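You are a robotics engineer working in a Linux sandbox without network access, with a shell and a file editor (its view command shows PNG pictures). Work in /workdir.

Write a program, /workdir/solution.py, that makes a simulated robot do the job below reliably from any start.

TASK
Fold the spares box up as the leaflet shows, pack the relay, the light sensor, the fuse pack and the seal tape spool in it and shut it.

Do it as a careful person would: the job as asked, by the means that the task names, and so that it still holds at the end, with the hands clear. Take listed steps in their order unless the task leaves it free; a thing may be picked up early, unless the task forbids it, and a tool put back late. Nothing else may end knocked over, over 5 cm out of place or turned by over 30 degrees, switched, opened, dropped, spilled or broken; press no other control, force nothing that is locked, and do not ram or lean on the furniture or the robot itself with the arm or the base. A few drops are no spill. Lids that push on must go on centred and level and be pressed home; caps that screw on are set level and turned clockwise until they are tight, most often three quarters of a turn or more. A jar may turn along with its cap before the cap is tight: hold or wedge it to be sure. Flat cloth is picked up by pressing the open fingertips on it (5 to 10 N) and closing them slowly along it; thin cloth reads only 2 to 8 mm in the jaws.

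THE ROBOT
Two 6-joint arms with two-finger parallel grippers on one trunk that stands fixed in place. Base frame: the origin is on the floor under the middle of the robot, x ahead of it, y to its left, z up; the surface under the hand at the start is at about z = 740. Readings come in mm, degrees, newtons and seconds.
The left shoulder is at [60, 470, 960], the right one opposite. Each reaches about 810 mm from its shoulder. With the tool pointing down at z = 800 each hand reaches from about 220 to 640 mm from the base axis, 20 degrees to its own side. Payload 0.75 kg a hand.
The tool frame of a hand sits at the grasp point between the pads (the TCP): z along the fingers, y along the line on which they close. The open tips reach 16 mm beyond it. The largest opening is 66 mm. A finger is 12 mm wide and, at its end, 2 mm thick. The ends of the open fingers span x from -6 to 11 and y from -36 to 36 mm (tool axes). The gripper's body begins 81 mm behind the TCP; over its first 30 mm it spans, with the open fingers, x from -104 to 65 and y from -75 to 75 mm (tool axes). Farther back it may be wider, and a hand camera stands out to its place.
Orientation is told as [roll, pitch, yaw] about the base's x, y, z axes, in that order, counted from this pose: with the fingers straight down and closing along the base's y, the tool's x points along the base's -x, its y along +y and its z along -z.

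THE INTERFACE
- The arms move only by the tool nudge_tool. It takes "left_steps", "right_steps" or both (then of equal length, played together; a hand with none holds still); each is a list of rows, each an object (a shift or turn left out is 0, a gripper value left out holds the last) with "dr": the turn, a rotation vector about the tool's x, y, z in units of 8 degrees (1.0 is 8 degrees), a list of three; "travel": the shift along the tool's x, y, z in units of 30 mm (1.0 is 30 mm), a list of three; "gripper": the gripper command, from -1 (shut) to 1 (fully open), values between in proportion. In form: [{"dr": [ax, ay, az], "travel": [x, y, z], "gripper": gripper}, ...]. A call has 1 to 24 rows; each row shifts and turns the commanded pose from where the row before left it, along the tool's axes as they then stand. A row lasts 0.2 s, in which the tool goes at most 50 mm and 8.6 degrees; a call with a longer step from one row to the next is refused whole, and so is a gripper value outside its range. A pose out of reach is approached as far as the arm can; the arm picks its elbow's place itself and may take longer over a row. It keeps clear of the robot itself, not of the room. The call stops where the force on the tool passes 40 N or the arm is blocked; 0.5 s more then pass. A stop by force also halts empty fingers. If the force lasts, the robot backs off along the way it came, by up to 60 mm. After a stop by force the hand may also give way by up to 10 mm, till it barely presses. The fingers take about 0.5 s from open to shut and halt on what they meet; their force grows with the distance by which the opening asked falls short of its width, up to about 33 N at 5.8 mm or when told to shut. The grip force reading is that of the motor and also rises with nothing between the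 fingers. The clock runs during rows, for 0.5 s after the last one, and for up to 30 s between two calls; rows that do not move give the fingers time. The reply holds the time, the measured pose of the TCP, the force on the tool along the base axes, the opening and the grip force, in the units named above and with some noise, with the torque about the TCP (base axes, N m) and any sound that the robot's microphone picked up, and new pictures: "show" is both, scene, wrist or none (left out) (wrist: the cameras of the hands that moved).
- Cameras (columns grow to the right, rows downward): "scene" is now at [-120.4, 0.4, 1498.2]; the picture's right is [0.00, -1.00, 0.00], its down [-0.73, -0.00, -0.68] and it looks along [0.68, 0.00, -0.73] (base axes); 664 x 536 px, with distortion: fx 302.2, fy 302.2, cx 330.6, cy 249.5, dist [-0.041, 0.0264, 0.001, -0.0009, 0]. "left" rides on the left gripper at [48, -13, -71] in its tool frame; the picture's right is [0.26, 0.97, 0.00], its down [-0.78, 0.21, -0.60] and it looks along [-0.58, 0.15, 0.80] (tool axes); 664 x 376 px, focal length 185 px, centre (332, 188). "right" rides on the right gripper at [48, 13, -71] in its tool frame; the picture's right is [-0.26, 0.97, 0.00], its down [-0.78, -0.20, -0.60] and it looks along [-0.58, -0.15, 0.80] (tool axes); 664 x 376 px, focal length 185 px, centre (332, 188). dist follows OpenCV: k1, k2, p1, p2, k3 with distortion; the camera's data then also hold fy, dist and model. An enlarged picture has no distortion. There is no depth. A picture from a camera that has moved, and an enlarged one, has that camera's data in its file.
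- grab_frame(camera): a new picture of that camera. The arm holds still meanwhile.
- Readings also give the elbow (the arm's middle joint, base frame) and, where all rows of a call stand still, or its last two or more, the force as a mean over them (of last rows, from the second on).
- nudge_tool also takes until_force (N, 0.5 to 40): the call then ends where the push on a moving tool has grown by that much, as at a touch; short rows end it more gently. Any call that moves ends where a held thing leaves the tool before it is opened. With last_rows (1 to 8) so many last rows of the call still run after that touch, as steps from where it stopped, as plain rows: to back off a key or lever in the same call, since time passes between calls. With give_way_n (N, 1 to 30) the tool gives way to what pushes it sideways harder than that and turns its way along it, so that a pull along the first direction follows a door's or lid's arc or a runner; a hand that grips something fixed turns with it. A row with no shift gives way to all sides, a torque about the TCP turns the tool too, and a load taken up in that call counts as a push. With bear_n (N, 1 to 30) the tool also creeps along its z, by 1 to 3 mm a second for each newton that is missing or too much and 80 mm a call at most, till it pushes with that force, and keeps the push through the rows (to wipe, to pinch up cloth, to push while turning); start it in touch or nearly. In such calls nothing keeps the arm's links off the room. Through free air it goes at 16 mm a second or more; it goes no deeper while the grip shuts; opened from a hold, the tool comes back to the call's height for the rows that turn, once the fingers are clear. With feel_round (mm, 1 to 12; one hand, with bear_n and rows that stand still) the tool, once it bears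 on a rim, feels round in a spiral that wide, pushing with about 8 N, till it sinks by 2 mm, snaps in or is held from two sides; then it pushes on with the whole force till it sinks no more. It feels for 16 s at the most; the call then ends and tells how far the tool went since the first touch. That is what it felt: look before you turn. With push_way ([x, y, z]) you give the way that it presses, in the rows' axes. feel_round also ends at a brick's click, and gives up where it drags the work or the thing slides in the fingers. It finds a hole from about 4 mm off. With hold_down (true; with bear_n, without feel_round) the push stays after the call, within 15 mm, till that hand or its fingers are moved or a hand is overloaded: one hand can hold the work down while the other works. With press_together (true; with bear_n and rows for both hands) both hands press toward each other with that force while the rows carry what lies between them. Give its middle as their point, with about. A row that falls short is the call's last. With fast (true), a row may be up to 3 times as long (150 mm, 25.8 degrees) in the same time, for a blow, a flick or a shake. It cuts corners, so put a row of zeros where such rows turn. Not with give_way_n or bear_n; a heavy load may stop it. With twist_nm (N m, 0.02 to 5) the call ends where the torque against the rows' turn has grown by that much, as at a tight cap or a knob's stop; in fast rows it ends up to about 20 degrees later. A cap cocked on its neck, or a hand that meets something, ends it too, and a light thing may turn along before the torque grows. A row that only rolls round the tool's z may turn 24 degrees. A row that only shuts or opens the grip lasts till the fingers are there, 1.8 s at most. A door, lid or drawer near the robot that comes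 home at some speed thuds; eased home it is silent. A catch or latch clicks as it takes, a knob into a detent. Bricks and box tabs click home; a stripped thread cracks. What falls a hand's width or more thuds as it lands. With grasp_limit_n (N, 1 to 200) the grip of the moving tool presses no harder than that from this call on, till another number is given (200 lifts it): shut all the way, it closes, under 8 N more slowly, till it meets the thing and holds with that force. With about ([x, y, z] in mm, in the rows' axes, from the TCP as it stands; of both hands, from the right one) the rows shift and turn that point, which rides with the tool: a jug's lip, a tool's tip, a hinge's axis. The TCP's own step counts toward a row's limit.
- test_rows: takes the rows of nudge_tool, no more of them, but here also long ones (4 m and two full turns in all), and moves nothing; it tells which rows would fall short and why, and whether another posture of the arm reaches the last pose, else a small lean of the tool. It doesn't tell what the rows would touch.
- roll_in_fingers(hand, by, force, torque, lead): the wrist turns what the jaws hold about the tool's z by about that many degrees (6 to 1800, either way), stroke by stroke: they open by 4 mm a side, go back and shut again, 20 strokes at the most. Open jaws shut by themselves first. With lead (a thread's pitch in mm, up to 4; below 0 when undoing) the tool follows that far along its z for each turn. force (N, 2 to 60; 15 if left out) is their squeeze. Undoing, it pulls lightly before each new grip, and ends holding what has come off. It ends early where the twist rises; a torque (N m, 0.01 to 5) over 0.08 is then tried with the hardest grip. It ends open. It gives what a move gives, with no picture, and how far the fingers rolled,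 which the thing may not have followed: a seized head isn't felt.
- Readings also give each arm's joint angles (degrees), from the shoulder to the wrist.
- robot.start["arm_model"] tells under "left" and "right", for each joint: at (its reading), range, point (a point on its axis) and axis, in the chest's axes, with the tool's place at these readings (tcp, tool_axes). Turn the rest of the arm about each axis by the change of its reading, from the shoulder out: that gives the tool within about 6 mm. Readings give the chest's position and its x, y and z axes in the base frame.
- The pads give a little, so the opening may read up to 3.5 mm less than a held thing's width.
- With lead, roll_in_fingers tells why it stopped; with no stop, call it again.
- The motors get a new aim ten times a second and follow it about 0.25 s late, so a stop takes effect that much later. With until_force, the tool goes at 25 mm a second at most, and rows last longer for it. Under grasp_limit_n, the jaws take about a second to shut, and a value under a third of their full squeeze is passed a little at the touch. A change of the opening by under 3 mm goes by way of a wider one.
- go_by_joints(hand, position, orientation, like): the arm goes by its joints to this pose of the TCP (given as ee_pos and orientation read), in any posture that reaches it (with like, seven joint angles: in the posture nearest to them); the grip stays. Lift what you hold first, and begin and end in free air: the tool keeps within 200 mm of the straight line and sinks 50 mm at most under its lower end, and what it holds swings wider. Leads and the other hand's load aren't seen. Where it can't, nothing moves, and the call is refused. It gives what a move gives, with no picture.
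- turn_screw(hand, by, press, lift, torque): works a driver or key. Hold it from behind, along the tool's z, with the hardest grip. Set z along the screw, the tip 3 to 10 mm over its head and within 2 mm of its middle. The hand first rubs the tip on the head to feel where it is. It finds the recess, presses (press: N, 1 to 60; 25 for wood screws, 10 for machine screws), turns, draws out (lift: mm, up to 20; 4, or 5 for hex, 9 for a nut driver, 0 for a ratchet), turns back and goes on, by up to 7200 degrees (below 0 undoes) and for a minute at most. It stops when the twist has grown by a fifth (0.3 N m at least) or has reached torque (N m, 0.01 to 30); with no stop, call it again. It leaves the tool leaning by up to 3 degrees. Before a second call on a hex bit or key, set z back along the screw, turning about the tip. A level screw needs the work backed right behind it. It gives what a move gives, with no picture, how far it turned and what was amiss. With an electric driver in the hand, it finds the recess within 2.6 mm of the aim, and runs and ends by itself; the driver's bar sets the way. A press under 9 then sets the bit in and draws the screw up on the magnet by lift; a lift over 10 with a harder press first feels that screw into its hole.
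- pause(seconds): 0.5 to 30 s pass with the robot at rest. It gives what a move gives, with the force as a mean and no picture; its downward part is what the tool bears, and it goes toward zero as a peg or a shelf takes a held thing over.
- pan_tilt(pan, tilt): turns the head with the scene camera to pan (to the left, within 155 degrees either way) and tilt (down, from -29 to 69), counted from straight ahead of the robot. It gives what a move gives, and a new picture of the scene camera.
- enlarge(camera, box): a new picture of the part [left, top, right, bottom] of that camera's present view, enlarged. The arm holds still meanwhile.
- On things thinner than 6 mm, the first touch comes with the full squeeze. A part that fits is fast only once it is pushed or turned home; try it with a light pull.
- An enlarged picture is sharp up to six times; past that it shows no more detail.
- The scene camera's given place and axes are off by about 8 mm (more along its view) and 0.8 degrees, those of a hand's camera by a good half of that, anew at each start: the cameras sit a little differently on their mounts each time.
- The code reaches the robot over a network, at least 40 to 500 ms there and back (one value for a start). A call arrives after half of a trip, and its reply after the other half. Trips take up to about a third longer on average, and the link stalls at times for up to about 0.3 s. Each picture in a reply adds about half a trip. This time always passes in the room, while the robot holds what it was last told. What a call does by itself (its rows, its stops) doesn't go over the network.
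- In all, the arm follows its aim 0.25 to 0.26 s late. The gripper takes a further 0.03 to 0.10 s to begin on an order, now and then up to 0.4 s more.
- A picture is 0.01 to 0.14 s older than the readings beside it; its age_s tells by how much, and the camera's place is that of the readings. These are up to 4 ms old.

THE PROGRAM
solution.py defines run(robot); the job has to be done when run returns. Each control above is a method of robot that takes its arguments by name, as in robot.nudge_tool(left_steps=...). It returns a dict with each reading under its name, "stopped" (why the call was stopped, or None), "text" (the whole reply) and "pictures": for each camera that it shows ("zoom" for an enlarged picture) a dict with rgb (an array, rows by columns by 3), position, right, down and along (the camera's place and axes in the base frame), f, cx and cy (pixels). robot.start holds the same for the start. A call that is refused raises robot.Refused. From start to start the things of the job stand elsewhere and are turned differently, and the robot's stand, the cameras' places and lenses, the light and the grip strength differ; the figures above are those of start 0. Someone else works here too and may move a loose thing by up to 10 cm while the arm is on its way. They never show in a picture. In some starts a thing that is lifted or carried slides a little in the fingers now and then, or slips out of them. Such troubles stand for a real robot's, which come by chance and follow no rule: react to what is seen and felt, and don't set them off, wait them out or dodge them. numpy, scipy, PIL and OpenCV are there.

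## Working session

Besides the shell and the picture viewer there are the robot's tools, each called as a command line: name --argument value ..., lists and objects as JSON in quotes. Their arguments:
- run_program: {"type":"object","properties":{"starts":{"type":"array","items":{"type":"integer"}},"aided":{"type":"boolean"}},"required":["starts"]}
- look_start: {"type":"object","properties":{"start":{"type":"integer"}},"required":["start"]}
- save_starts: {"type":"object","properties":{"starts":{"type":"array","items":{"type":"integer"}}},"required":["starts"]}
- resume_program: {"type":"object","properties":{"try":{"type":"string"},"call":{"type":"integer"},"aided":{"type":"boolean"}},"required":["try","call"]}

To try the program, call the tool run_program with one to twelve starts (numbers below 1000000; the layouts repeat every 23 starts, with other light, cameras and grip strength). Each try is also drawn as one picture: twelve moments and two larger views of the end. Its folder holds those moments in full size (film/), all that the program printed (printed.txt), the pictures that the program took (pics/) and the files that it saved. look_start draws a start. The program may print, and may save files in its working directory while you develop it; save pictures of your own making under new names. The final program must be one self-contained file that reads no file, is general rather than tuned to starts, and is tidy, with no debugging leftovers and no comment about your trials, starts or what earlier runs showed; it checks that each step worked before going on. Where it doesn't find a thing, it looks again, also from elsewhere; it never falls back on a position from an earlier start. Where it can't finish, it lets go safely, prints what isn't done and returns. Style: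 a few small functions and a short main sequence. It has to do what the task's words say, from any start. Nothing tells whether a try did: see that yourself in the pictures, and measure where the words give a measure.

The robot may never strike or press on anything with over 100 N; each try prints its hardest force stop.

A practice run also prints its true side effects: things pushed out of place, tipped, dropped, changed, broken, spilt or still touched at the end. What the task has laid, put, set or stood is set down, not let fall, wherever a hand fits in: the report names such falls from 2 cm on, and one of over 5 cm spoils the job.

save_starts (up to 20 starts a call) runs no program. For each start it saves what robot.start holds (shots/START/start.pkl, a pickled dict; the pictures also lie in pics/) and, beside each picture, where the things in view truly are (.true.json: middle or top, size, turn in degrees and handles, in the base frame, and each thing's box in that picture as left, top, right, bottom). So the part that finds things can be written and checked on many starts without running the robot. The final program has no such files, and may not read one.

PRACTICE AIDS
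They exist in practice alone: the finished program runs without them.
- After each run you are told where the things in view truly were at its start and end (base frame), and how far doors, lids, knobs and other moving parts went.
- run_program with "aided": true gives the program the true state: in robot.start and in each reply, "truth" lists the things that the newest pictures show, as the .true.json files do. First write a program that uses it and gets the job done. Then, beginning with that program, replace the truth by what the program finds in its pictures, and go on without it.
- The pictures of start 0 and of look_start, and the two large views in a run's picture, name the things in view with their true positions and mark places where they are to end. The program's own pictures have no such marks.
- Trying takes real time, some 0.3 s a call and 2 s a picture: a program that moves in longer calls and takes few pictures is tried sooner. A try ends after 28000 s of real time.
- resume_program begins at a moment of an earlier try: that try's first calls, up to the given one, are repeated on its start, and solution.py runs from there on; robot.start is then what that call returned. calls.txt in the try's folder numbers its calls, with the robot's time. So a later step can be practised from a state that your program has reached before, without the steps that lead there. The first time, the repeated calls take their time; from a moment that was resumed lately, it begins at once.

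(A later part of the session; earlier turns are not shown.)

```bash
cd /workdir && ls && cat mk.sh && wc -l src/*.py && cat src/a.py
```

```text
an1.py
an2.py
an3.py
an4.py
an5.py
an6.py
an7.py
an8.py
an9.py
col.py
cur.py
dev
ears.pkl
ed.py
edges.pkl
ev.py
geo.py
h.pkl
hd.py
held.pkl
home.pkl
items.py
jut.py
lay.pkl
lay.py
lk.py
locked.pkl
log.pkl
m1.txt
m2.txt
mer.pkl
mer.py
mer2.py
mer3.py
mer4.py
mk.sh
mk2.sh
mock.py
mont.py
ov.py
pc.py
pics
pnp.pkl
raised.pkl
rect.py
runs
s19.pkl
s19b.pkl
sat.py
sat2.py
sat3.py
sel.py
shots
sides.pkl
solution.py
src
src_076
src_077
st.py
start0
sv.py
t1.py
t2.py
t3.py
top.py
tri.py
tv.py
wings.pkl
#!/bin/bash
# mk.sh [plain | run call 'python steps'] ; env STOP
cd /workdir; cat src/a.py src/b.py src/c.py > solution.py
[ "$1" == plain ] && sed -i "/^ *#D /d" solution.py && exit
python3 - "$@" <<'P'
import sys,glob,pickle,base64,os,re
s=open('solution.py').read()
s=re.sub(r'^( *)#D (.*)$',r'\1\2',s,flags=re.M)+open('src/dev.py').read()
if os.environ.get('STOP'): s+=f"STOP={os.environ['STOP']!r}\n"
if os.environ.get("TRIES"): s+=f"TRIES={os.environ['TRIES']}\n"
if len(sys.argv)>1:
    f=open(glob.glob(f'runs/{sys.argv[1]}*/states.pkl')[0],'rb')
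    while True:
        S=pickle.load(f)
        if S['n']==int(sys.argv[2]): break
    s+=f"RESUME=pickle.loads(base64.b64decode({base64.b64encode(pickle.dumps(S))!r}))\ndef steps(job):\n    "+sys.argv[3].replace('\\n','\n    ')+'\n'
open('solution.py','w').write(s)
P
  378 src/a.py
  328 src/b.py
  880 src/c.py
   97 src/dev.py
 1683 total
"""Fold the spares box, pack the four spares in it and shut it.

Lengths are in mm, angles in degrees, forces in newtons. Box coordinates start under the middle
of the box's floor: u runs towards the robot, v towards the lid and w upwards.
"""
from collections import namedtuple
from functools import partial
from itertools import cycle, product

import cv2
import numpy as np
from scipy.ndimage import map_coordinates
from scipy.optimize import least_squares, minimize
from scipy.spatial.transform import Rotation


class Trouble(Exception):
    """A move or a check went wrong; the step can be tried again."""


class Refusal(Trouble):
    """The robot would not make a move, and stands as before."""


class Unfinished(Exception):
    """A step has used up its tries."""


# ---------------------------------------------------------------- geometry

def vec(*values):
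    return np.array(values, float)


TABLE = 740.0
ZERO, U, V, UP, DOWN = vec(0, 0, 0), vec(1, 0, 0), vec(0, 1, 0), vec(0, 0, 1), vec(0, 0, -1)
norm = np.linalg.norm


def turn(axis, angle=1.0):
    """Matrix of the turn about an axis, or of a rotation vector."""
    return cv2.Rodrigues(np.radians(axis * angle))[0]


def turn_vector(matrix):
    return Rotation.from_matrix(matrix).as_rotvec(degrees=True)


def wrap(angle):
    return (angle + 180) % 360 - 180


def bearing(direction):
    return np.degrees(np.arctan2(direction[1], direction[0]))


def slant(tilt, towards):
    """The direction that leans from straight down by tilt towards a bearing."""
    return turn(UP, towards) @ turn(V, -tilt) @ DOWN


def tool_axes(z, x):
    """Tool axes with the fingers along z and the camera as nearly towards x as can be."""
    x = x - z * (x @ z)
    x = x / norm(x)
    return np.stack([x, np.cross(z, x), z], 1)


def leaning(tilt, towards):
    """Tool axes for leaning fingers that close level, with the camera underneath."""
    return tool_axes(slant(tilt, towards), turn(UP, towards) @ -U)


# The point between the fingertips, the tool's axes, the force to exert and the jaws' opening.
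Pose = namedtuple("Pose", "tip axes push gap", defaults=(ZERO, 0.0))


def raised(pose, height):
    return pose._replace(tip=pose.tip + UP * height, push=ZERO)


def between(a, b, t):
    """The pose a share t of the way from a to b; the opening changes in steps of over 3 mm."""
    steps = max(1, int(abs(b.gap - a.gap) / 3.3))
    return Pose(a.tip + (b.tip - a.tip) * t, a.axes @ turn(turn_vector(a.axes.T @ b.axes), t),
                a.push + (b.push - a.push) * t, a.gap + (b.gap - a.gap) * round(steps * t) / steps)


def rows_between(a, b, step):
    """Number of rows that keeps shift, turn and change of force gentle."""
    turning = norm(turn_vector(a.axes.T @ b.axes)) / 6 + norm(b.push - a.push) / 4.5
    return int(np.ceil(max(1, norm(b.tip - a.tip) / step, turning) - 1e-6))


# ---------------------------------------------------------------- arms

class Arm:
    """Kinematics of one arm, with the sag, friction and give of its soft joints."""

    LOW, HIGH = vec(-175, -104, 2, -175, -105, -175), vec(175, 70, 178, 175, 126, 175)
    GIVE = vec(.9, .3, .3, 1.5, .5, 4) / 1000     # degrees per N mm
    UPPER, FORE, HAND = vec(59.55, 0, 300), 300, 216
    TIP = vec(0, 0, 16)                           # fingertips, from the robot's grasp point
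    UPRIGHT = np.diag([-1., 1, -1])
    # The outermost points of the gripper's body, its camera and the wrist, from the fingertips.
    HULL = vec((15, 75, -112), (-15, 75, -112), (15, -75, -112), (-15, -75, -112), (-104, 0, -116), (65, 0, -100),
               (40, 0, -216), (-40, 0, -216), (0, 40, -216), (0, -40, -216))

    def __init__(self, name, side):
        self.name, self.side = name, side
        self.shoulder = vec(60, 470 * side, 960)
        self.signs = vec(-1, 1, 1, -1, 1, -1) if side > 0 else np.ones(6)
        self.rest = Pose(vec(330, 260 * side, 1090), self.UPRIGHT)
        self.errors = np.zeros(15)   # joint offsets, camera shift, camera turn, base shift
        self.goal = self.rest
        self.joints = self.heading = self.command = None
        self.loaded = False

    def chain(self, q):
        """Points on the joints' axes, those axes, the tip and the tool's axes."""
        base = turn(UP, q[0])
        upper = base @ turn(V, q[1])
        fore = upper @ turn(V, q[2])
        twist = fore @ turn(UP, q[3])
        tool = twist @ turn(V, q[4]) @ turn(UP, q[5])
        elbow = self.shoulder + upper @ self.UPPER
        wrist = elbow + fore[:, 2] * self.FORE
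        return (np.array([self.shoulder, self.shoulder, elbow, wrist, wrist, wrist]),
                np.array([UP, base[:, 1], base[:, 1], fore[:, 2], twist[:, 1], tool[:, 2]]),
                wrist + tool[:, 2] * self.HAND, tool)

    def jacobian(self, q):
        points, axes, tip, _ = self.chain(q)
        return np.hstack([np.cross(axes, tip - points), axes]).T

    def true_place(self, q, errors=None):
        """Where tip and tool axes really are when the joints read q."""
        errors = self.errors if errors is None else errors
        tip, axes = self.chain(q + errors[:6])[2:]
        return tip + errors[12:], axes

    def camera(self, q, mount, errors=None):
        """Where the hand's camera really is, and its axes, from its nominal place on the tool."""
        errors = self.errors if errors is None else errors
        tip, axes = self.true_place(q, errors)
        return tip + axes @ (mount[0] + errors[6:9]), axes @ turn(errors[9:12]) @ mount[1]

    def postures(self, pose):
        """Both sets of joint readings that give a pose; none if it is out of reach."""
        wrist = pose.tip - self.errors[12:] - pose.axes[:, 2] * self.HAND - self.shoulder
        a, b, d = norm(self.UPPER), self.FORE, norm(wrist)
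        if d >= a + b:
            return []
        pan, slope = bearing(wrist), np.degrees(np.arccos(wrist[2] / d))
        upper = slope - np.degrees(np.arccos((a * a + d * d - b * b) / (2 * a * d))
                                   + np.arctan2(self.UPPER[0], self.UPPER[2]))
        fore = slope + np.degrees(np.arccos((b * b + d * d - a * a) / (2 * b * d)))
        m = (turn(UP, pan) @ turn(V, fore)).T @ pose.axes
        twist, roll = bearing(m[:, 2]), bearing((-m[2, 0], m[2, 1]))
        bend = np.degrees(np.arccos(np.clip(m[2, 2], -1, 1)))
        return [vec(pan, upper, fore - upper, *wrap(q)) - self.errors[:6]
                for q in (vec(twist, bend, roll), vec(twist + 180, -bend, roll + 180))]

    def margin(self, q):
        """Degrees to the nearest joint limit or to a straight wrist."""
        return min((q - self.LOW).min(), (self.HIGH - q).min(), abs(q[4]) - 5)

    def nearest(self, pose, q):
        return min(self.postures(pose), key=lambda p: np.abs(p - q).sum(), default=None)

    def plan(self, poses):
        """The margin left along a path, and the posture to start it in."""
        path = list(poses[:1])
        for a, b in zip(poses, poses[1:]):
            n = rows_between(a._replace(push=ZERO), b._replace(push=ZERO), 40)
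            path += [between(a, b, (i + 1) / n) for i in range(n)]
        best = -90, None
        for flipped, first in enumerate(self.postures(path[0])):
            q, room = first, 15
            for pose in path:
                before, q = q, self.nearest(pose, q)
                if q is None:
                    return -90, None
                room = min(room, self.margin(q), 35 - np.abs(q - before).max())
            if room - 3 * flipped > best[0]:
                best = room - 3 * flipped, first
        return best

    def lag(self, q):
        """How far the joints come to rest from their command, through weight and friction."""
        _, axes, _, tool = self.chain(q)
        upper, fore = np.sin(np.radians([q[1] + 11.2, q[1] + q[2]]))
        hand = axes @ np.cross(tool[:, 2], DOWN)
        sag = vec(0, .63 * upper + .78 * fore + .22 * hand[1], .59 * fore + .2 * hand[1],
                  .4 * hand[3], .4 * hand[4], 0)
        return sag - vec(.2, .4 + .5 * upper, .47, .18, .17, .24) * self.heading

    def aim_at(self, q, pose):
        """Note and return the command (grasp point, axes) under which the arm settles at q."""
        give = self.GIVE * (self.jacobian(q)[:3].T @ pose.push)
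        tip, axes = self.chain(q - self.lag(q) + give)[2:]
        self.joints, self.goal, self.command = q, pose, (tip - axes @ self.TIP, axes)
        return self.command

    def row_to(self, pose):
        """The next row of nudge_tool."""
        q = self.nearest(pose, self.joints)
        if q is None or (q < self.LOW).any() or (q > self.HIGH).any():
            raise Trouble(f"the {self.name} arm does not reach")
        self.heading = np.clip(self.heading + (q - self.joints) / .12, -1, 1)
        (point, axes), gap = self.command, self.goal.gap
        new_point, new_axes = self.aim_at(q, pose)
        row = {"travel": list(axes.T @ (new_point - point) / 30),
               "dr": list(turn_vector(axes.T @ new_axes) / 8)}
        return row if pose.gap == gap else dict(row, gripper=pose.gap / 33 - 1)

    def read(self, reply):
        """The joint readings, sharpened by the reading of the tool's pose."""
        axes = Rotation.from_euler("xyz", reply[self.name + "_orientation"], degrees=True)
        axes = axes.as_matrix() @ self.UPRIGHT
        tip = reply[self.name + "_ee_pos"] + axes @ self.TIP
        q = np.delete(reply[self.name + "_joint angles"], 2) * self.signs
        weights = vec(1, 1, 1, 150, 150, 150)
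        for _ in range(2):
            now, now_axes = self.chain(q)[2:]
            miss = np.r_[tip - now, np.radians(turn_vector(axes @ now_axes.T))] * weights
            jac = np.radians(self.jacobian(q)) * weights[:, None]
            q = q + np.linalg.solve(jac.T @ jac + .05 * np.eye(6), jac.T @ miss)
        return q

    def restart(self, reply):
        """Take the command to be where the arm now stands, as the robot does after a stop."""
        self.joints, self.heading = self.read(reply), np.zeros(6)
        tip, axes = self.chain(self.joints)[2:]
        self.command = tip - axes @ self.TIP, axes
        self.goal = Pose(*self.true_place(self.joints), ZERO, self.goal.gap)


class Hands:
    """Moves the two arms and keeps the robot's latest readings."""

    def __init__(self, robot):
        self.robot, self.reply = robot, robot.start
        self.arms = Arm("left", 1), Arm("right", -1)
        self.clicks = 0
        for arm in self.arms:
            arm.goal = arm.goal._replace(gap=66)
            arm.restart(self.reply)

    def call(self, control, **arguments):
        try:
            self.reply = getattr(self.robot, control)(**arguments)
        except self.robot.Refused as why:
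            raise Refusal(f"refused: {why}") from why
        self.clicks += self.reply["text"].count("click")
        if self.reply["stopped"]:
            raise Trouble(self.reply["stopped"].split(" (the readings")[0])

    def other(self, arm):
        return self.arms[arm is self.arms[0]]

    def tip(self, arm):
        return arm.true_place(arm.read(self.reply))[0]

    def gap(self, arm):
        return self.reply[arm.name + "_finger_gap"]

    def move(self, ways, step=12, rest=0, **options):
        """Lead each arm in ways through its poses along straight lines, all in step."""
        rows = {arm: [] for arm in ways}
        for poses in zip(*ways.values()):
            n = max(rows_between(arm.goal, pose, step) for arm, pose in zip(ways, poses))
            for arm, pose in zip(ways, poses):
                start = arm.goal
                rows[arm] += [arm.row_to(between(start, pose, (i + 1) / n)) for i in range(n)]
        rows = {arm.name + "_steps": steps + [{}] * rest for arm, steps in rows.items()}
        for i in range(0, max(map(len, rows.values())), 24):
            self.call("nudge_tool", **options, **{name: steps[i:i + 24] for name, steps in rows.items()})

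    def go(self, arm, *poses, **pace):
        self.move({arm: poses}, **pace)

    def grip(self, arm, gap):
        """Set the jaws' opening and return what they then measure."""
        if gap != arm.goal.gap:
            self.go(arm, arm.goal._replace(gap=gap), rest=3)
        return self.gap(arm)

    def lift(self, arm, height=80):
        self.go(arm, raised(arm.goal, 0), raised(arm.goal, height), step=20)

    def travel(self, arm, *poses):
        """Go by the joints to the first pose, in a posture from which the others can follow.

        Where that would swing the hand low, it goes by way of its resting place.
        """
        room, q = arm.plan(poses)
        if room < 0:
            raise Trouble(f"the {arm.name} arm does not reach")
        heights = [arm.chain(joints)[2][2] for joints in np.linspace(arm.joints, q, 12)]
        if min(heights) < min(heights[0] - 15, heights[-1] - 15, TABLE + 100):
            self.swing(arm, arm.rest, arm.plan([arm.rest])[1])
        self.swing(arm, poses[0], q)
        self.grip(arm, poses[0].gap)

    def swing(self, arm, pose, q):
        arm.heading = np.clip((q - arm.joints) / 2, -1, 1)
        point, axes = arm.aim_at(q, pose._replace(gap=arm.goal.gap))
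        angles = Rotation.from_matrix(axes @ arm.UPRIGHT).as_euler("xyz", degrees=True)
        self.call("go_by_joints", hand=arm.name, position=list(point), orientation=list(angles),
                  like=list(np.insert(q * arm.signs, 2, 0)))

    def hover(self, arm, *poses, height=80):
        self.travel(arm, raised(poses[0], height), *poses)

    def park(self):
        """Take both hands, the higher one first, out of the scene camera's way."""
        for arm in sorted(self.arms, key=lambda arm: -arm.goal.tip[2]):
            if norm(arm.goal.tip - arm.rest.tip) > 1:
                self.travel(arm, arm.rest._replace(gap=arm.goal.gap))

    def press(self, arm, force):
        """Push down harder or softer till the hand reads that force."""
        for _ in range(4):
            missing = force - self.reply[arm.name + "_contact_force"][2]
            if abs(missing) < 1.5:
                break
            self.go(arm, arm.goal._replace(push=arm.goal.push + DOWN * missing), rest=1)

    def work(self, arm, *poses, **pace):
        """Move one hand while the other, which holds the box down, braces against its push."""
        holder = self.other(arm)
        braced = [holder.goal._replace(push=vec(*-pose.push[:2] / 2, holder.goal.push[2]))
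                  for pose in poses]
        self.move({arm: poses, holder: braced}, **pace)

    def trace(self, arm, poses, step, most):
        """Work through poses one by one, learning the push that keeps the tip on them."""
        extra = ZERO
        for pose in poses:
            push = pose.push + extra
            push = push * min(1, most / (norm(push) + 1e-6))
            self.work(arm, pose._replace(push=push), step=step)
            jac = arm.jacobian(arm.joints)[:3]
            softness = np.radians(jac * arm.GIVE) @ jac.T + .3 * np.eye(3)
            more = .7 * np.linalg.solve(softness, pose.tip - self.tip(arm))
            extra = push - pose.push + more * min(1, 4 / (norm(more) + 1e-6))

    def recover(self):
        for _ in range(3):
            try:
                self.let_go()
                return self.park()
            except Trouble as why:
                print(f"letting go: {why}")
        raise Unfinished("getting the hands clear")

    def let_go(self):
        """After trouble: set down what is carried, open pinching jaws and rise clear."""
        for arm in self.arms:
            arm.restart(self.reply)
        for arm in self.arms:
            if self.gap(arm) > 1.5:
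                if arm.loaded:
                    self.set_down(arm)
                gap = min(66, self.gap(arm) + (12 if arm.loaded else 36))
                self.go(arm, arm.goal._replace(gap=gap), rest=3, grasp_limit_n=200)
            arm.loaded = False
            if arm.goal.tip[2] < TABLE + 100:
                self.lift(arm, TABLE + 110 - arm.goal.tip[2])

    def set_down(self, arm):
        """Lower the hand till what it carries touches something."""
        way = arm.goal.axes.T @ DOWN * (arm.goal.tip[2] - TABLE - 4) / 24 / 30
        self.reply = self.robot.nudge_tool(until_force=8, **{arm.name + "_steps": [{"travel": list(way)}] * 24})
        arm.restart(self.reply)
```

```bash
cd /workdir && sed -n 1,420p src/c.py
```

```text
class Job(Hands):
    """The hands, together with what the cameras have shown."""

    def __init__(self, robot):
        super().__init__(robot)
        self.wide = View(robot.start["pictures"]["scene"])
        self.camera = self.box = self.table_edge = self.table_side = None
        self.station = None   # x and y at which the box is worked on, and how far it may lie from there

    @property
    def front(self):
        """The arm on the side of the front wall."""
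        return self.arms[int(self.box.place[2] > 0)]

    @property
    def back(self):
        return self.other(self.front)

    def inward(self, arm):
        """The sign of v in which an arm reaches across the box."""
        return 1 if arm is self.front else -1

    def clearance(self, pose):
        """How far a hand keeps from the robot's base, the cabinet left of the table and the leaflet."""
        x, y, z = (pose.tip + Arm.HULL @ pose.axes.T).T
        foot, middle = max(615, self.table_edge + 385), self.table_side - 460
        leaflet = np.maximum(foot + (z - TABLE) / 5 - x, abs(y - middle) - 215)
        return np.min([np.maximum(x - 195, z - 830), self.table_side + 35 - y, leaflet])

    def room(self, arm, *poses):
        """Degrees left in the joints along a path, or half millimetres round the hand; 10 is ample."""
        return min(arm.plan(poses)[0], min(map(self.clearance, poses)) / 2, 10)

    def turn_head(self, pan):
        """Begin afresh from another standpoint of the scene camera."""
        self.call("pan_tilt", pan=pan, tilt=47)
        self.wide, self.camera, self.box = View(self.reply["pictures"]["scene"]), None, None

    def scene(self, points):
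        """An enlarged view of the scene camera that takes in some points."""
        pixels = self.wide.pixels(np.array(points, float))
        size = np.tile(self.wide.card.shape[::-1], 2)
        box = np.clip(np.r_[pixels.min(0), pixels.max(0)], 0, size - 1)
        return View(self.robot.enlarge(camera="scene", box=[int(b) for b in box])["pictures"]["zoom"], self.camera)

    def overview(self):
        return self.scene([(x, y, TABLE) for x in (170, 780) for y in (-520, 520)])

    def close_up(self):
        ends = [matrix @ PANELS[name][1].mean(0) + shift for name, (matrix, shift) in self.box.panels().items()]
        return self.scene([end + vec(x, y, 0) for end in ends for x in (-85, 85) for y in (-85, 85)])

    def wrist(self, arm):
        """A view of a hand's camera, with the joint readings and the camera's place on the tool."""
        self.call("pause", seconds=.5)
        view, q = View(self.robot.grab_frame(camera=arm.name)["pictures"][arm.name]), arm.read(self.reply)
        tip, axes = arm.chain(q)[2:]
        mount = axes.T @ (view.position - tip), axes.T @ view.axes
        view.position, view.axes = arm.camera(q, mount)
        return view, q, mount

    def search(self):
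        """Find the box anywhere on the table."""
        view = self.overview()
        guesses = ([Box((430, 0, way + d)) for way in (-90, 90) for d in (-30, 0, 30)] if self.box is None else
                   [Box(self.box.place + (0, y, 0), self.box.angles) for y in (-90, 0, 90)])
        self.box = max((view.fit_place(box, 40) for box in guesses), key=view.match)
        return view

    def look(self, *folds):
        """Measure the box and some of its folds; returns how far it lies from where it was thought."""
        before = self.box
        for _ in range(3):
            view, guess = self.close_up(), self.box
            self.box = view.fit_box(guess, [[names] if isinstance(names, str) else names for names in folds])
            if view.agreement(self.box) < .85:
                self.search()
            elif self.box.distance(guess) < 30:
                return self.box.distance(before)
        raise Trouble("the box is not where it can be made out")

    def approach(self, arm, path, height=70):
        """Hover over the first pose of path(), and follow the box if it has moved meanwhile."""
        for _ in range(3):
            self.hover(arm, *path(), height=height)
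            if self.look() < 10:
                return
        raise Trouble("the box does not lie still")


def attempt(job, what, act, done, tries=5, placed=True):
    """Do a step, with the box at its station, till a look shows that it is done."""
    for _ in range(tries):
        if placed and job.station:
            slide(job)
        try:
            act()
            job.park()
        except Trouble as why:
            print(f"{what}: {why}")
            job.recover()
        try:
            if done():
                return
            print(f"{what}: not yet")
        except Trouble as why:
            print(f"{what}: {why}")
    raise Unfinished(what)


# ---------------------------------------------------------------- calibration

# Bearing, tilt and roll of the hand, and how far it stands back from and above the blank's middle.
SURVEY = ((50, 10, 0, 90, 190), (10, 25, 0, 90, 150), (95, 25, 0, 100, 130), (60, 25, -90, 20, 140),
          (100, 40, -60, 90, 110), (50, 25, 70, 60, 150), (20, 35, 110, 60, 110), (50, 40, 150, 110, 110),
          (60, 30, 0, 130, 90))


def survey_poses(job, arm):
    """The poses of SURVEY that an arm can take with ease, drawn towards its shoulder where need be."""
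    for towards, tilt, roll, back, height in SURVEY:
        axes = leaning(tilt, -arm.side * towards) @ turn(UP, -arm.side * roll)
        sight = axes @ vec(-.15, arm.side * .1, 1)
        tip = job.box.point(0, 50, height) - turn(UP, bearing(sight)) @ U * back
        for share in np.arange(0, .5, .03):
            pose = Pose(tip + (arm.shoulder - tip) * (share, share, 0), axes, ZERO, 66)
            room, q = arm.plan([pose])
            if room > 8 and 30 < q[2] < 160 and q[4] > 0 and job.clearance(pose) > 10:
                yield pose
                break


def survey(job, arm):
    """Views of the flat blank from many postures of one arm."""
    for pose in survey_poses(job, arm):
        try:
            job.travel(arm, pose)
        except Refusal:
            arm.restart(job.reply)
        else:
            yield (arm, *job.wrist(arm))
    job.park()


def fit_arms(job, shots):
    """Fit the arms' errors (15 values each) and the blank's shift and turn to the views of the blank."""
    seen = []
    for arm, view, q, mount in shots:
        view.position, view.axes = arm.camera(q, mount)
        view.aim(job.box)
        fit = view.fit_blank(job.box)
        if fit:
            seen.append((arm, q, mount, fit[0], np.linalg.cholesky(np.linalg.inv(.3 * (fit[1] + np.eye(6)))).T))
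    if min(sum(shot[0] is arm for shot in seen) for arm in job.arms) < 4:
        raise Trouble("the hands' cameras do not make out the blank")
    spread = np.tile(vec(1, 1, 1, 3, 2, 3, 4, 4, 4, .4, .4, .4, 2, 2, 2), 2)

    def with_blank(x, position, axes):
        turned, origin = turn(UP, x[32]), job.box.origin
        return origin + vec(x[30], x[31], 0) + turned @ (position - origin), turned @ axes

    def misses(x):
        found = [x[:30] / spread]
        for arm, q, mount, camera, weights in seen:
            position, axes = with_blank(x, *camera)
            model_position, model_axes = arm.camera(q, mount, x[:15] if arm.side > 0 else x[15:30])
            found.append(weights @ np.r_[axes.T @ (model_position - position),
                                         np.radians(turn_vector(axes.T @ model_axes)) * 300])
        return np.concatenate(found)

    x = least_squares(misses, np.zeros(33), loss="soft_l1").x
    job.arms[0].errors, job.arms[1].errors = x[:15], x[15:30]
    job.camera = with_blank(x, *job.camera)
    job.box = Box(job.box.place + x[30:])


def calibrate(job):
    """Use the flat blank as a target to bring the scene camera and both arms into one frame."""
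    calibrated, pans = False, cycle((8, -8))

    def act():
        nonlocal calibrated
        job.park()
        if job.box is not None:
            job.turn_head(next(pans))
        job.table_edge, job.table_side = job.search().table_edges()
        job.look()
        fit = job.close_up().fit_blank(job.box)
        if fit is None:
            raise Trouble("the scene camera does not make out the blank")
        job.camera = fit[0]
        shots = [shot for arm in job.arms for shot in survey(job, arm)]
        if job.look() > 3:
            raise Trouble("the blank has been moved")
        for _ in range(2):
            fit_arms(job, shots)
        job.table_edge, job.table_side = job.overview().table_edges()
        calibrated = True

    attempt(job, "finding the blank", act, lambda: calibrated)


# ---------------------------------------------------------------- holding and sliding the box

def holding_pose(job, arm, u, v, tilt, swing, w=3, force=0):
    return job.box.pose((u, v, w), slant(tilt, (90 + swing) * job.inward(arm)), push=DOWN * force)


def holding_swing(job, arm, spot):
    """The room left in the joints by the best swing of a holding hand, and that swing."""
    def room(swing):
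        pose = holding_pose(job, arm, *spot, swing)
        return min(arm.plan([raised(pose, 70), pose])[0], 8)

    swing = max((0, -20, 20, -40, 40), key=room)
    return room(swing), swing


def hold(job, arm, *spot, force=26):
    """Press the box down on the table with the shut fingertips at u, v and some tilt."""
    pose = partial(holding_pose, job, arm, *spot, holding_swing(job, arm, spot)[1])
    job.approach(arm, lambda: [pose()])
    job.go(arm, pose(w=12), step=20)
    job.go(arm, pose(w=4), pose(force=.6 * force), step=5)
    job.press(arm, force)
    if job.look() > 12:
        raise Trouble("the box has moved under the hand")


def side_grip(job, arm, sign, v, tilt, box=None, w=26, gap=0, force=0):
    """The pose in which the jaws straddle a standing side."""
    z = slant(tilt, 90 * job.inward(arm))
    return (box or job.box).pose((86.6 * sign, v, w), z, push=DOWN * force, gap=gap, edge=5)


def rim_grip(job, tilt=50, box=None, w=31, gap=0, force=0, back=0):
    """The pose in which the jaws straddle the front wall from the robot's side, clear of the lid's way."""
    z = slant(tilt, 180)
    return (box or job.box).pose(vec(48, -68.2, w) - z * back, z, push=DOWN * force, gap=gap, edge=5)


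def take_wall(job, arm, grip, gap=44):
    """Lower the open jaws over a wall and shut them on it."""
    job.approach(arm, lambda: [grip(gap=gap)], height=60)
    job.go(arm, grip(gap=gap))
    if job.grip(arm, 0) < .5:
        raise Trouble("the jaws have missed the wall")


def wall_grips(job):
    """The ways to take hold of a standing wall: arm, grip and its height."""
    if job.box.angles["inner wall"] > 80:
        return [(job.front, partial(rim_grip, job, tilt), 31) for tilt in (35, 42, 50)]
    signs = [sign for end, sign in ENDS if job.box.angles[end + " side"] > 70]
    if not signs:
        raise Trouble("no wall stands")
    return [(arm, partial(side_grip, job, arm, sign, -25 * job.inward(arm), tilt), 26)
            for tilt, arm, sign in product((25, 38), job.arms, signs)]


def slide(job):
    """Take the box by a standing wall and slide it to its station, square to the robot."""
    x, y, leeway = job.station

    def goal():
        return Box((x, y, 90 * np.sign(job.box.place[2])), job.box.angles)

    def room(choice):
        arm, grip, _ = choice
        return min(arm.plan([raised(grip(), 60), grip(), grip(box=goal())])[0], 10)

    def act():
        arm, grip, w = max(wall_grips(job), key=room)
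        take_wall(job, arm, grip)
        #D if RESUME: note(job, 'held', arm, True)
        job.go(arm, grip(w=w + 3), grip(box=goal(), w=w + 3), grip(box=goal(), w=w - 1))
        job.box = goal()
        #D if RESUME: note(job, 'there', arm, True)
        job.grip(arm, 44)
        #D if RESUME: note(job, 'open', arm, True)
        job.lift(arm, 70)
        #D if RESUME: note(job, 'up', arm, True)

    def done():
        job.look()
        return job.box.distance(goal()) < 1.3 * leeway

    if job.box.distance(goal()) > leeway:
        attempt(job, "sliding the box", act, done, placed=False)


# ---------------------------------------------------------------- creasing flat panels

ENDS = ("near", 1), ("far", -1)

# A panel, the arm that folds it, a point on its hinge, the way to its edge and its width; the way
# the fingers lean along the hinge, by how much, and outwards; the angle to which it is overbent,
# and for how many seconds; and u, v and tilt of the other hand's hold.
Crease = namedtuple("Crease", "panel arm hinge out width along lean splay top wait spot")


def edge_pose(job, fold, angle, lift=0, squeeze=0, away=0, w=0, inset=0, deep=0):
    """The pose in which the inner face of the outer finger meets a panel's edge at some angle."""
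    axes, tipped = np.stack([fold.out, fold.along, UP], 1), turn(V, -angle)
    point = (vec(away, 0, 1.5 + w) + tipped @ vec(fold.width - inset, 0, -1.5)
             + deep * vec(-np.sin(np.radians(fold.splay)), 0, -1))
    return job.box.pose(fold.hinge + axes @ point, axes @ turn(V, fold.splay) @ slant(fold.lean, 90), -fold.along,
                        axes @ tipped @ vec(-squeeze, 0, lift), 66, fold.out)


def feel_table(job, fold):
    """Touch the table beside a panel's edge; returns the crease at the height that was felt."""
    arm, edge = fold.arm, partial(edge_pose, job, fold)
    job.go(arm, edge(0, away=6, w=10), step=20)
    job.go(arm, edge(0, away=5, w=2), edge(0, -2, away=5), step=3)
    return fold._replace(hinge=fold.hinge + UP * np.clip(job.tip(arm)[2] - arm.goal.tip[2], -2, 4))


def pry(job, fold):
    """Dig a fingertip in under a flat panel's cut edge and lift it, so that it stays off the table."""
    arm, edge = fold.arm, partial(edge_pose, job, fold)
    for squeeze, dig in (11, 7), (13, 10), (16, 12):
        job.work(arm, edge(0, -dig, away=4), edge(0, -dig, 3), edge(0, -dig, squeeze), step=2, rest=1)
        #D note(job, f'w{fold.hinge[2]:.1f}', arm)
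        job.work(arm, edge(3, 1, squeeze), step=2)
        job.work(arm, *[edge(20 * k, 5 * k, squeeze) for k in (.4, .7, 1)], step=3, rest=2)
        top = 20 + np.clip(np.degrees((arm.goal.tip - job.tip(arm))[2] / fold.width), 0, 5)
        job.work(arm, edge(top, 5, squeeze), rest=3)
        slip = (arm.goal.tip - job.tip(arm)) @ job.box.axes @ fold.out
        #D note(job, 'up', arm)
        job.work(arm, edge(top, 2.5, 2), edge(top, away=8), edge(0, away=5, w=1.5), step=5)
        if slip < 15:
            return
    raise Trouble("the edge does not lift")


def crease(job, fold):
    """Get under a panel and overbend it, so that it springs back to about upright."""
    arm = fold.arm
    hold(job, job.other(arm), *fold.spot)
    job.hover(arm, edge_pose(job, fold, 0, away=5), edge_pose(job, fold, fold.top))
    fold = feel_table(job, fold)
    if job.box.angles[fold.panel] < 15:
        pry(job, fold)
    edge = partial(edge_pose, job, fold)
    job.work(arm, edge(0, -2, away=4), edge(0, -2, 5, away=-1), edge(12, 3, 7, deep=3), edge(24, 5, 7, deep=4),
             edge(36, 5, 4, deep=6), step=4)
    angles = [a for a in (75, 95, 115, 130, 142, 152) if a < fold.top] + [fold.top] * 2
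    job.trace(arm, [edge(55, 4, 2, deep=10)] + [edge(a, 4 + max(0, a - 120) / 9, inset=10) for a in angles], 6, 15)
    job.call("pause", seconds=fold.wait)
    job.work(arm, *[edge(fold.top - d, lift, inset=10) for d, lift in ((15, 4), (40, 2), (60, 0))],
             edge(fold.top / 2 - 5, away=8))
    job.lift(arm, 70)
    job.lift(job.other(arm))


def room_for(job, fold):
    """Degrees of joint travel, or half millimetres of room on the table, that a crease leaves."""
    start = edge_pose(job, fold, 0, away=5)
    rail = [(start.tip + start.axes @ vec(0, y, -112))[0] for y in (-75, 75)]
    edge = job.box.point(*fold.hinge + fold.out * fold.width)[0]
    return min(fold.arm.plan([raised(start, 80), start, edge_pose(job, fold, fold.top)])[0],
               holding_swing(job, job.other(fold.arm), fold.spot)[0],
               (min(rail) - 215) / 2, (625 - max(rail)) / 2, (edge - job.table_edge) / 2)


def side_creases(job, end, sign):
    """The ways to crease a side, the preferred ones first."""
    for (u, v, spot), arm in product(((0, 10, -35), (30, 30, -35), (30, 10, -55), (30, 55, -10)),
                                     (job.front, job.back)):
        way = job.inward(arm)
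        for lean in (30, 42)[::sign]:
            yield Crease(end + " side", arm, vec(86.6 * sign, spot * way, 0), out=U * sign, width=48, along=V * way,
                         lean=lean, splay=9, top=160, wait=8, spot=(u, v * way, 42))


def handiest(job, creases):
    return max(creases, key=lambda fold: min(room_for(job, fold), 8))


def fold_side(job, end, sign):
    """Stand up the near or the far side."""
    def done():
        job.look(end + " side", end + " front ear", end + " back ear")
        return job.box.angles[end + " side"] > 80

    attempt(job, f"folding the {end} side", lambda: crease(job, handiest(job, side_creases(job, end, sign))), done)


def fold_lid_panel(job, fold, least):
    def done():
        job.look(fold.panel)
        return job.box.angles[fold.panel] > least

    attempt(job, "folding the " + fold.panel, partial(crease, job, fold), done)


# ---------------------------------------------------------------- ears and front wall

def fold_ear(job, end, sign, way):
    """Turn in the ear of the near or far side at the front (way 1) or the back (way -1)."""
    arm, name = (job.front, end + " front ear") if way > 0 else (job.back, end + " back ear")
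    mirror = vec(sign, way, 1)

    def pad(angle, force=0, radius=42, away=0):
        hand = turn(UP, -np.clip(angle, 0, 90))
        ear = turn(UP, -angle)
        point = vec(86.6, -68.2, 15) + ear @ vec(1.5 + 6 * abs((hand.T @ ear)[1, 0]) + away, -radius, 0)
        z = turn(V, np.interp(angle, (0, 90, 140), (8, 0, -20))) @ slant(27, 90)
        return job.box.pose(mirror * point, mirror * z, mirror * (hand @ -V), mirror * (ear @ -U * force), 50,
                            mirror * (hand @ U), edge=5)

    def act():
        hold(job, job.other(arm), -32 * sign, *((35, 38) if way > 0 else (-15, 32)), force=20)
        start = pad(-40, radius=38, away=8)
        job.hover(arm, start, pad(45), pad(90), pad(162), height=60)
        job.go(arm, start, step=15)
        job.work(arm, pad(-10, 1), pad(20, 2), pad(50, 2))
        job.trace(arm, [pad(a, 2.5) for a in (80, 105, 130, 150, 162, 162)], 10, 7)
        job.call("pause", seconds=4)
```

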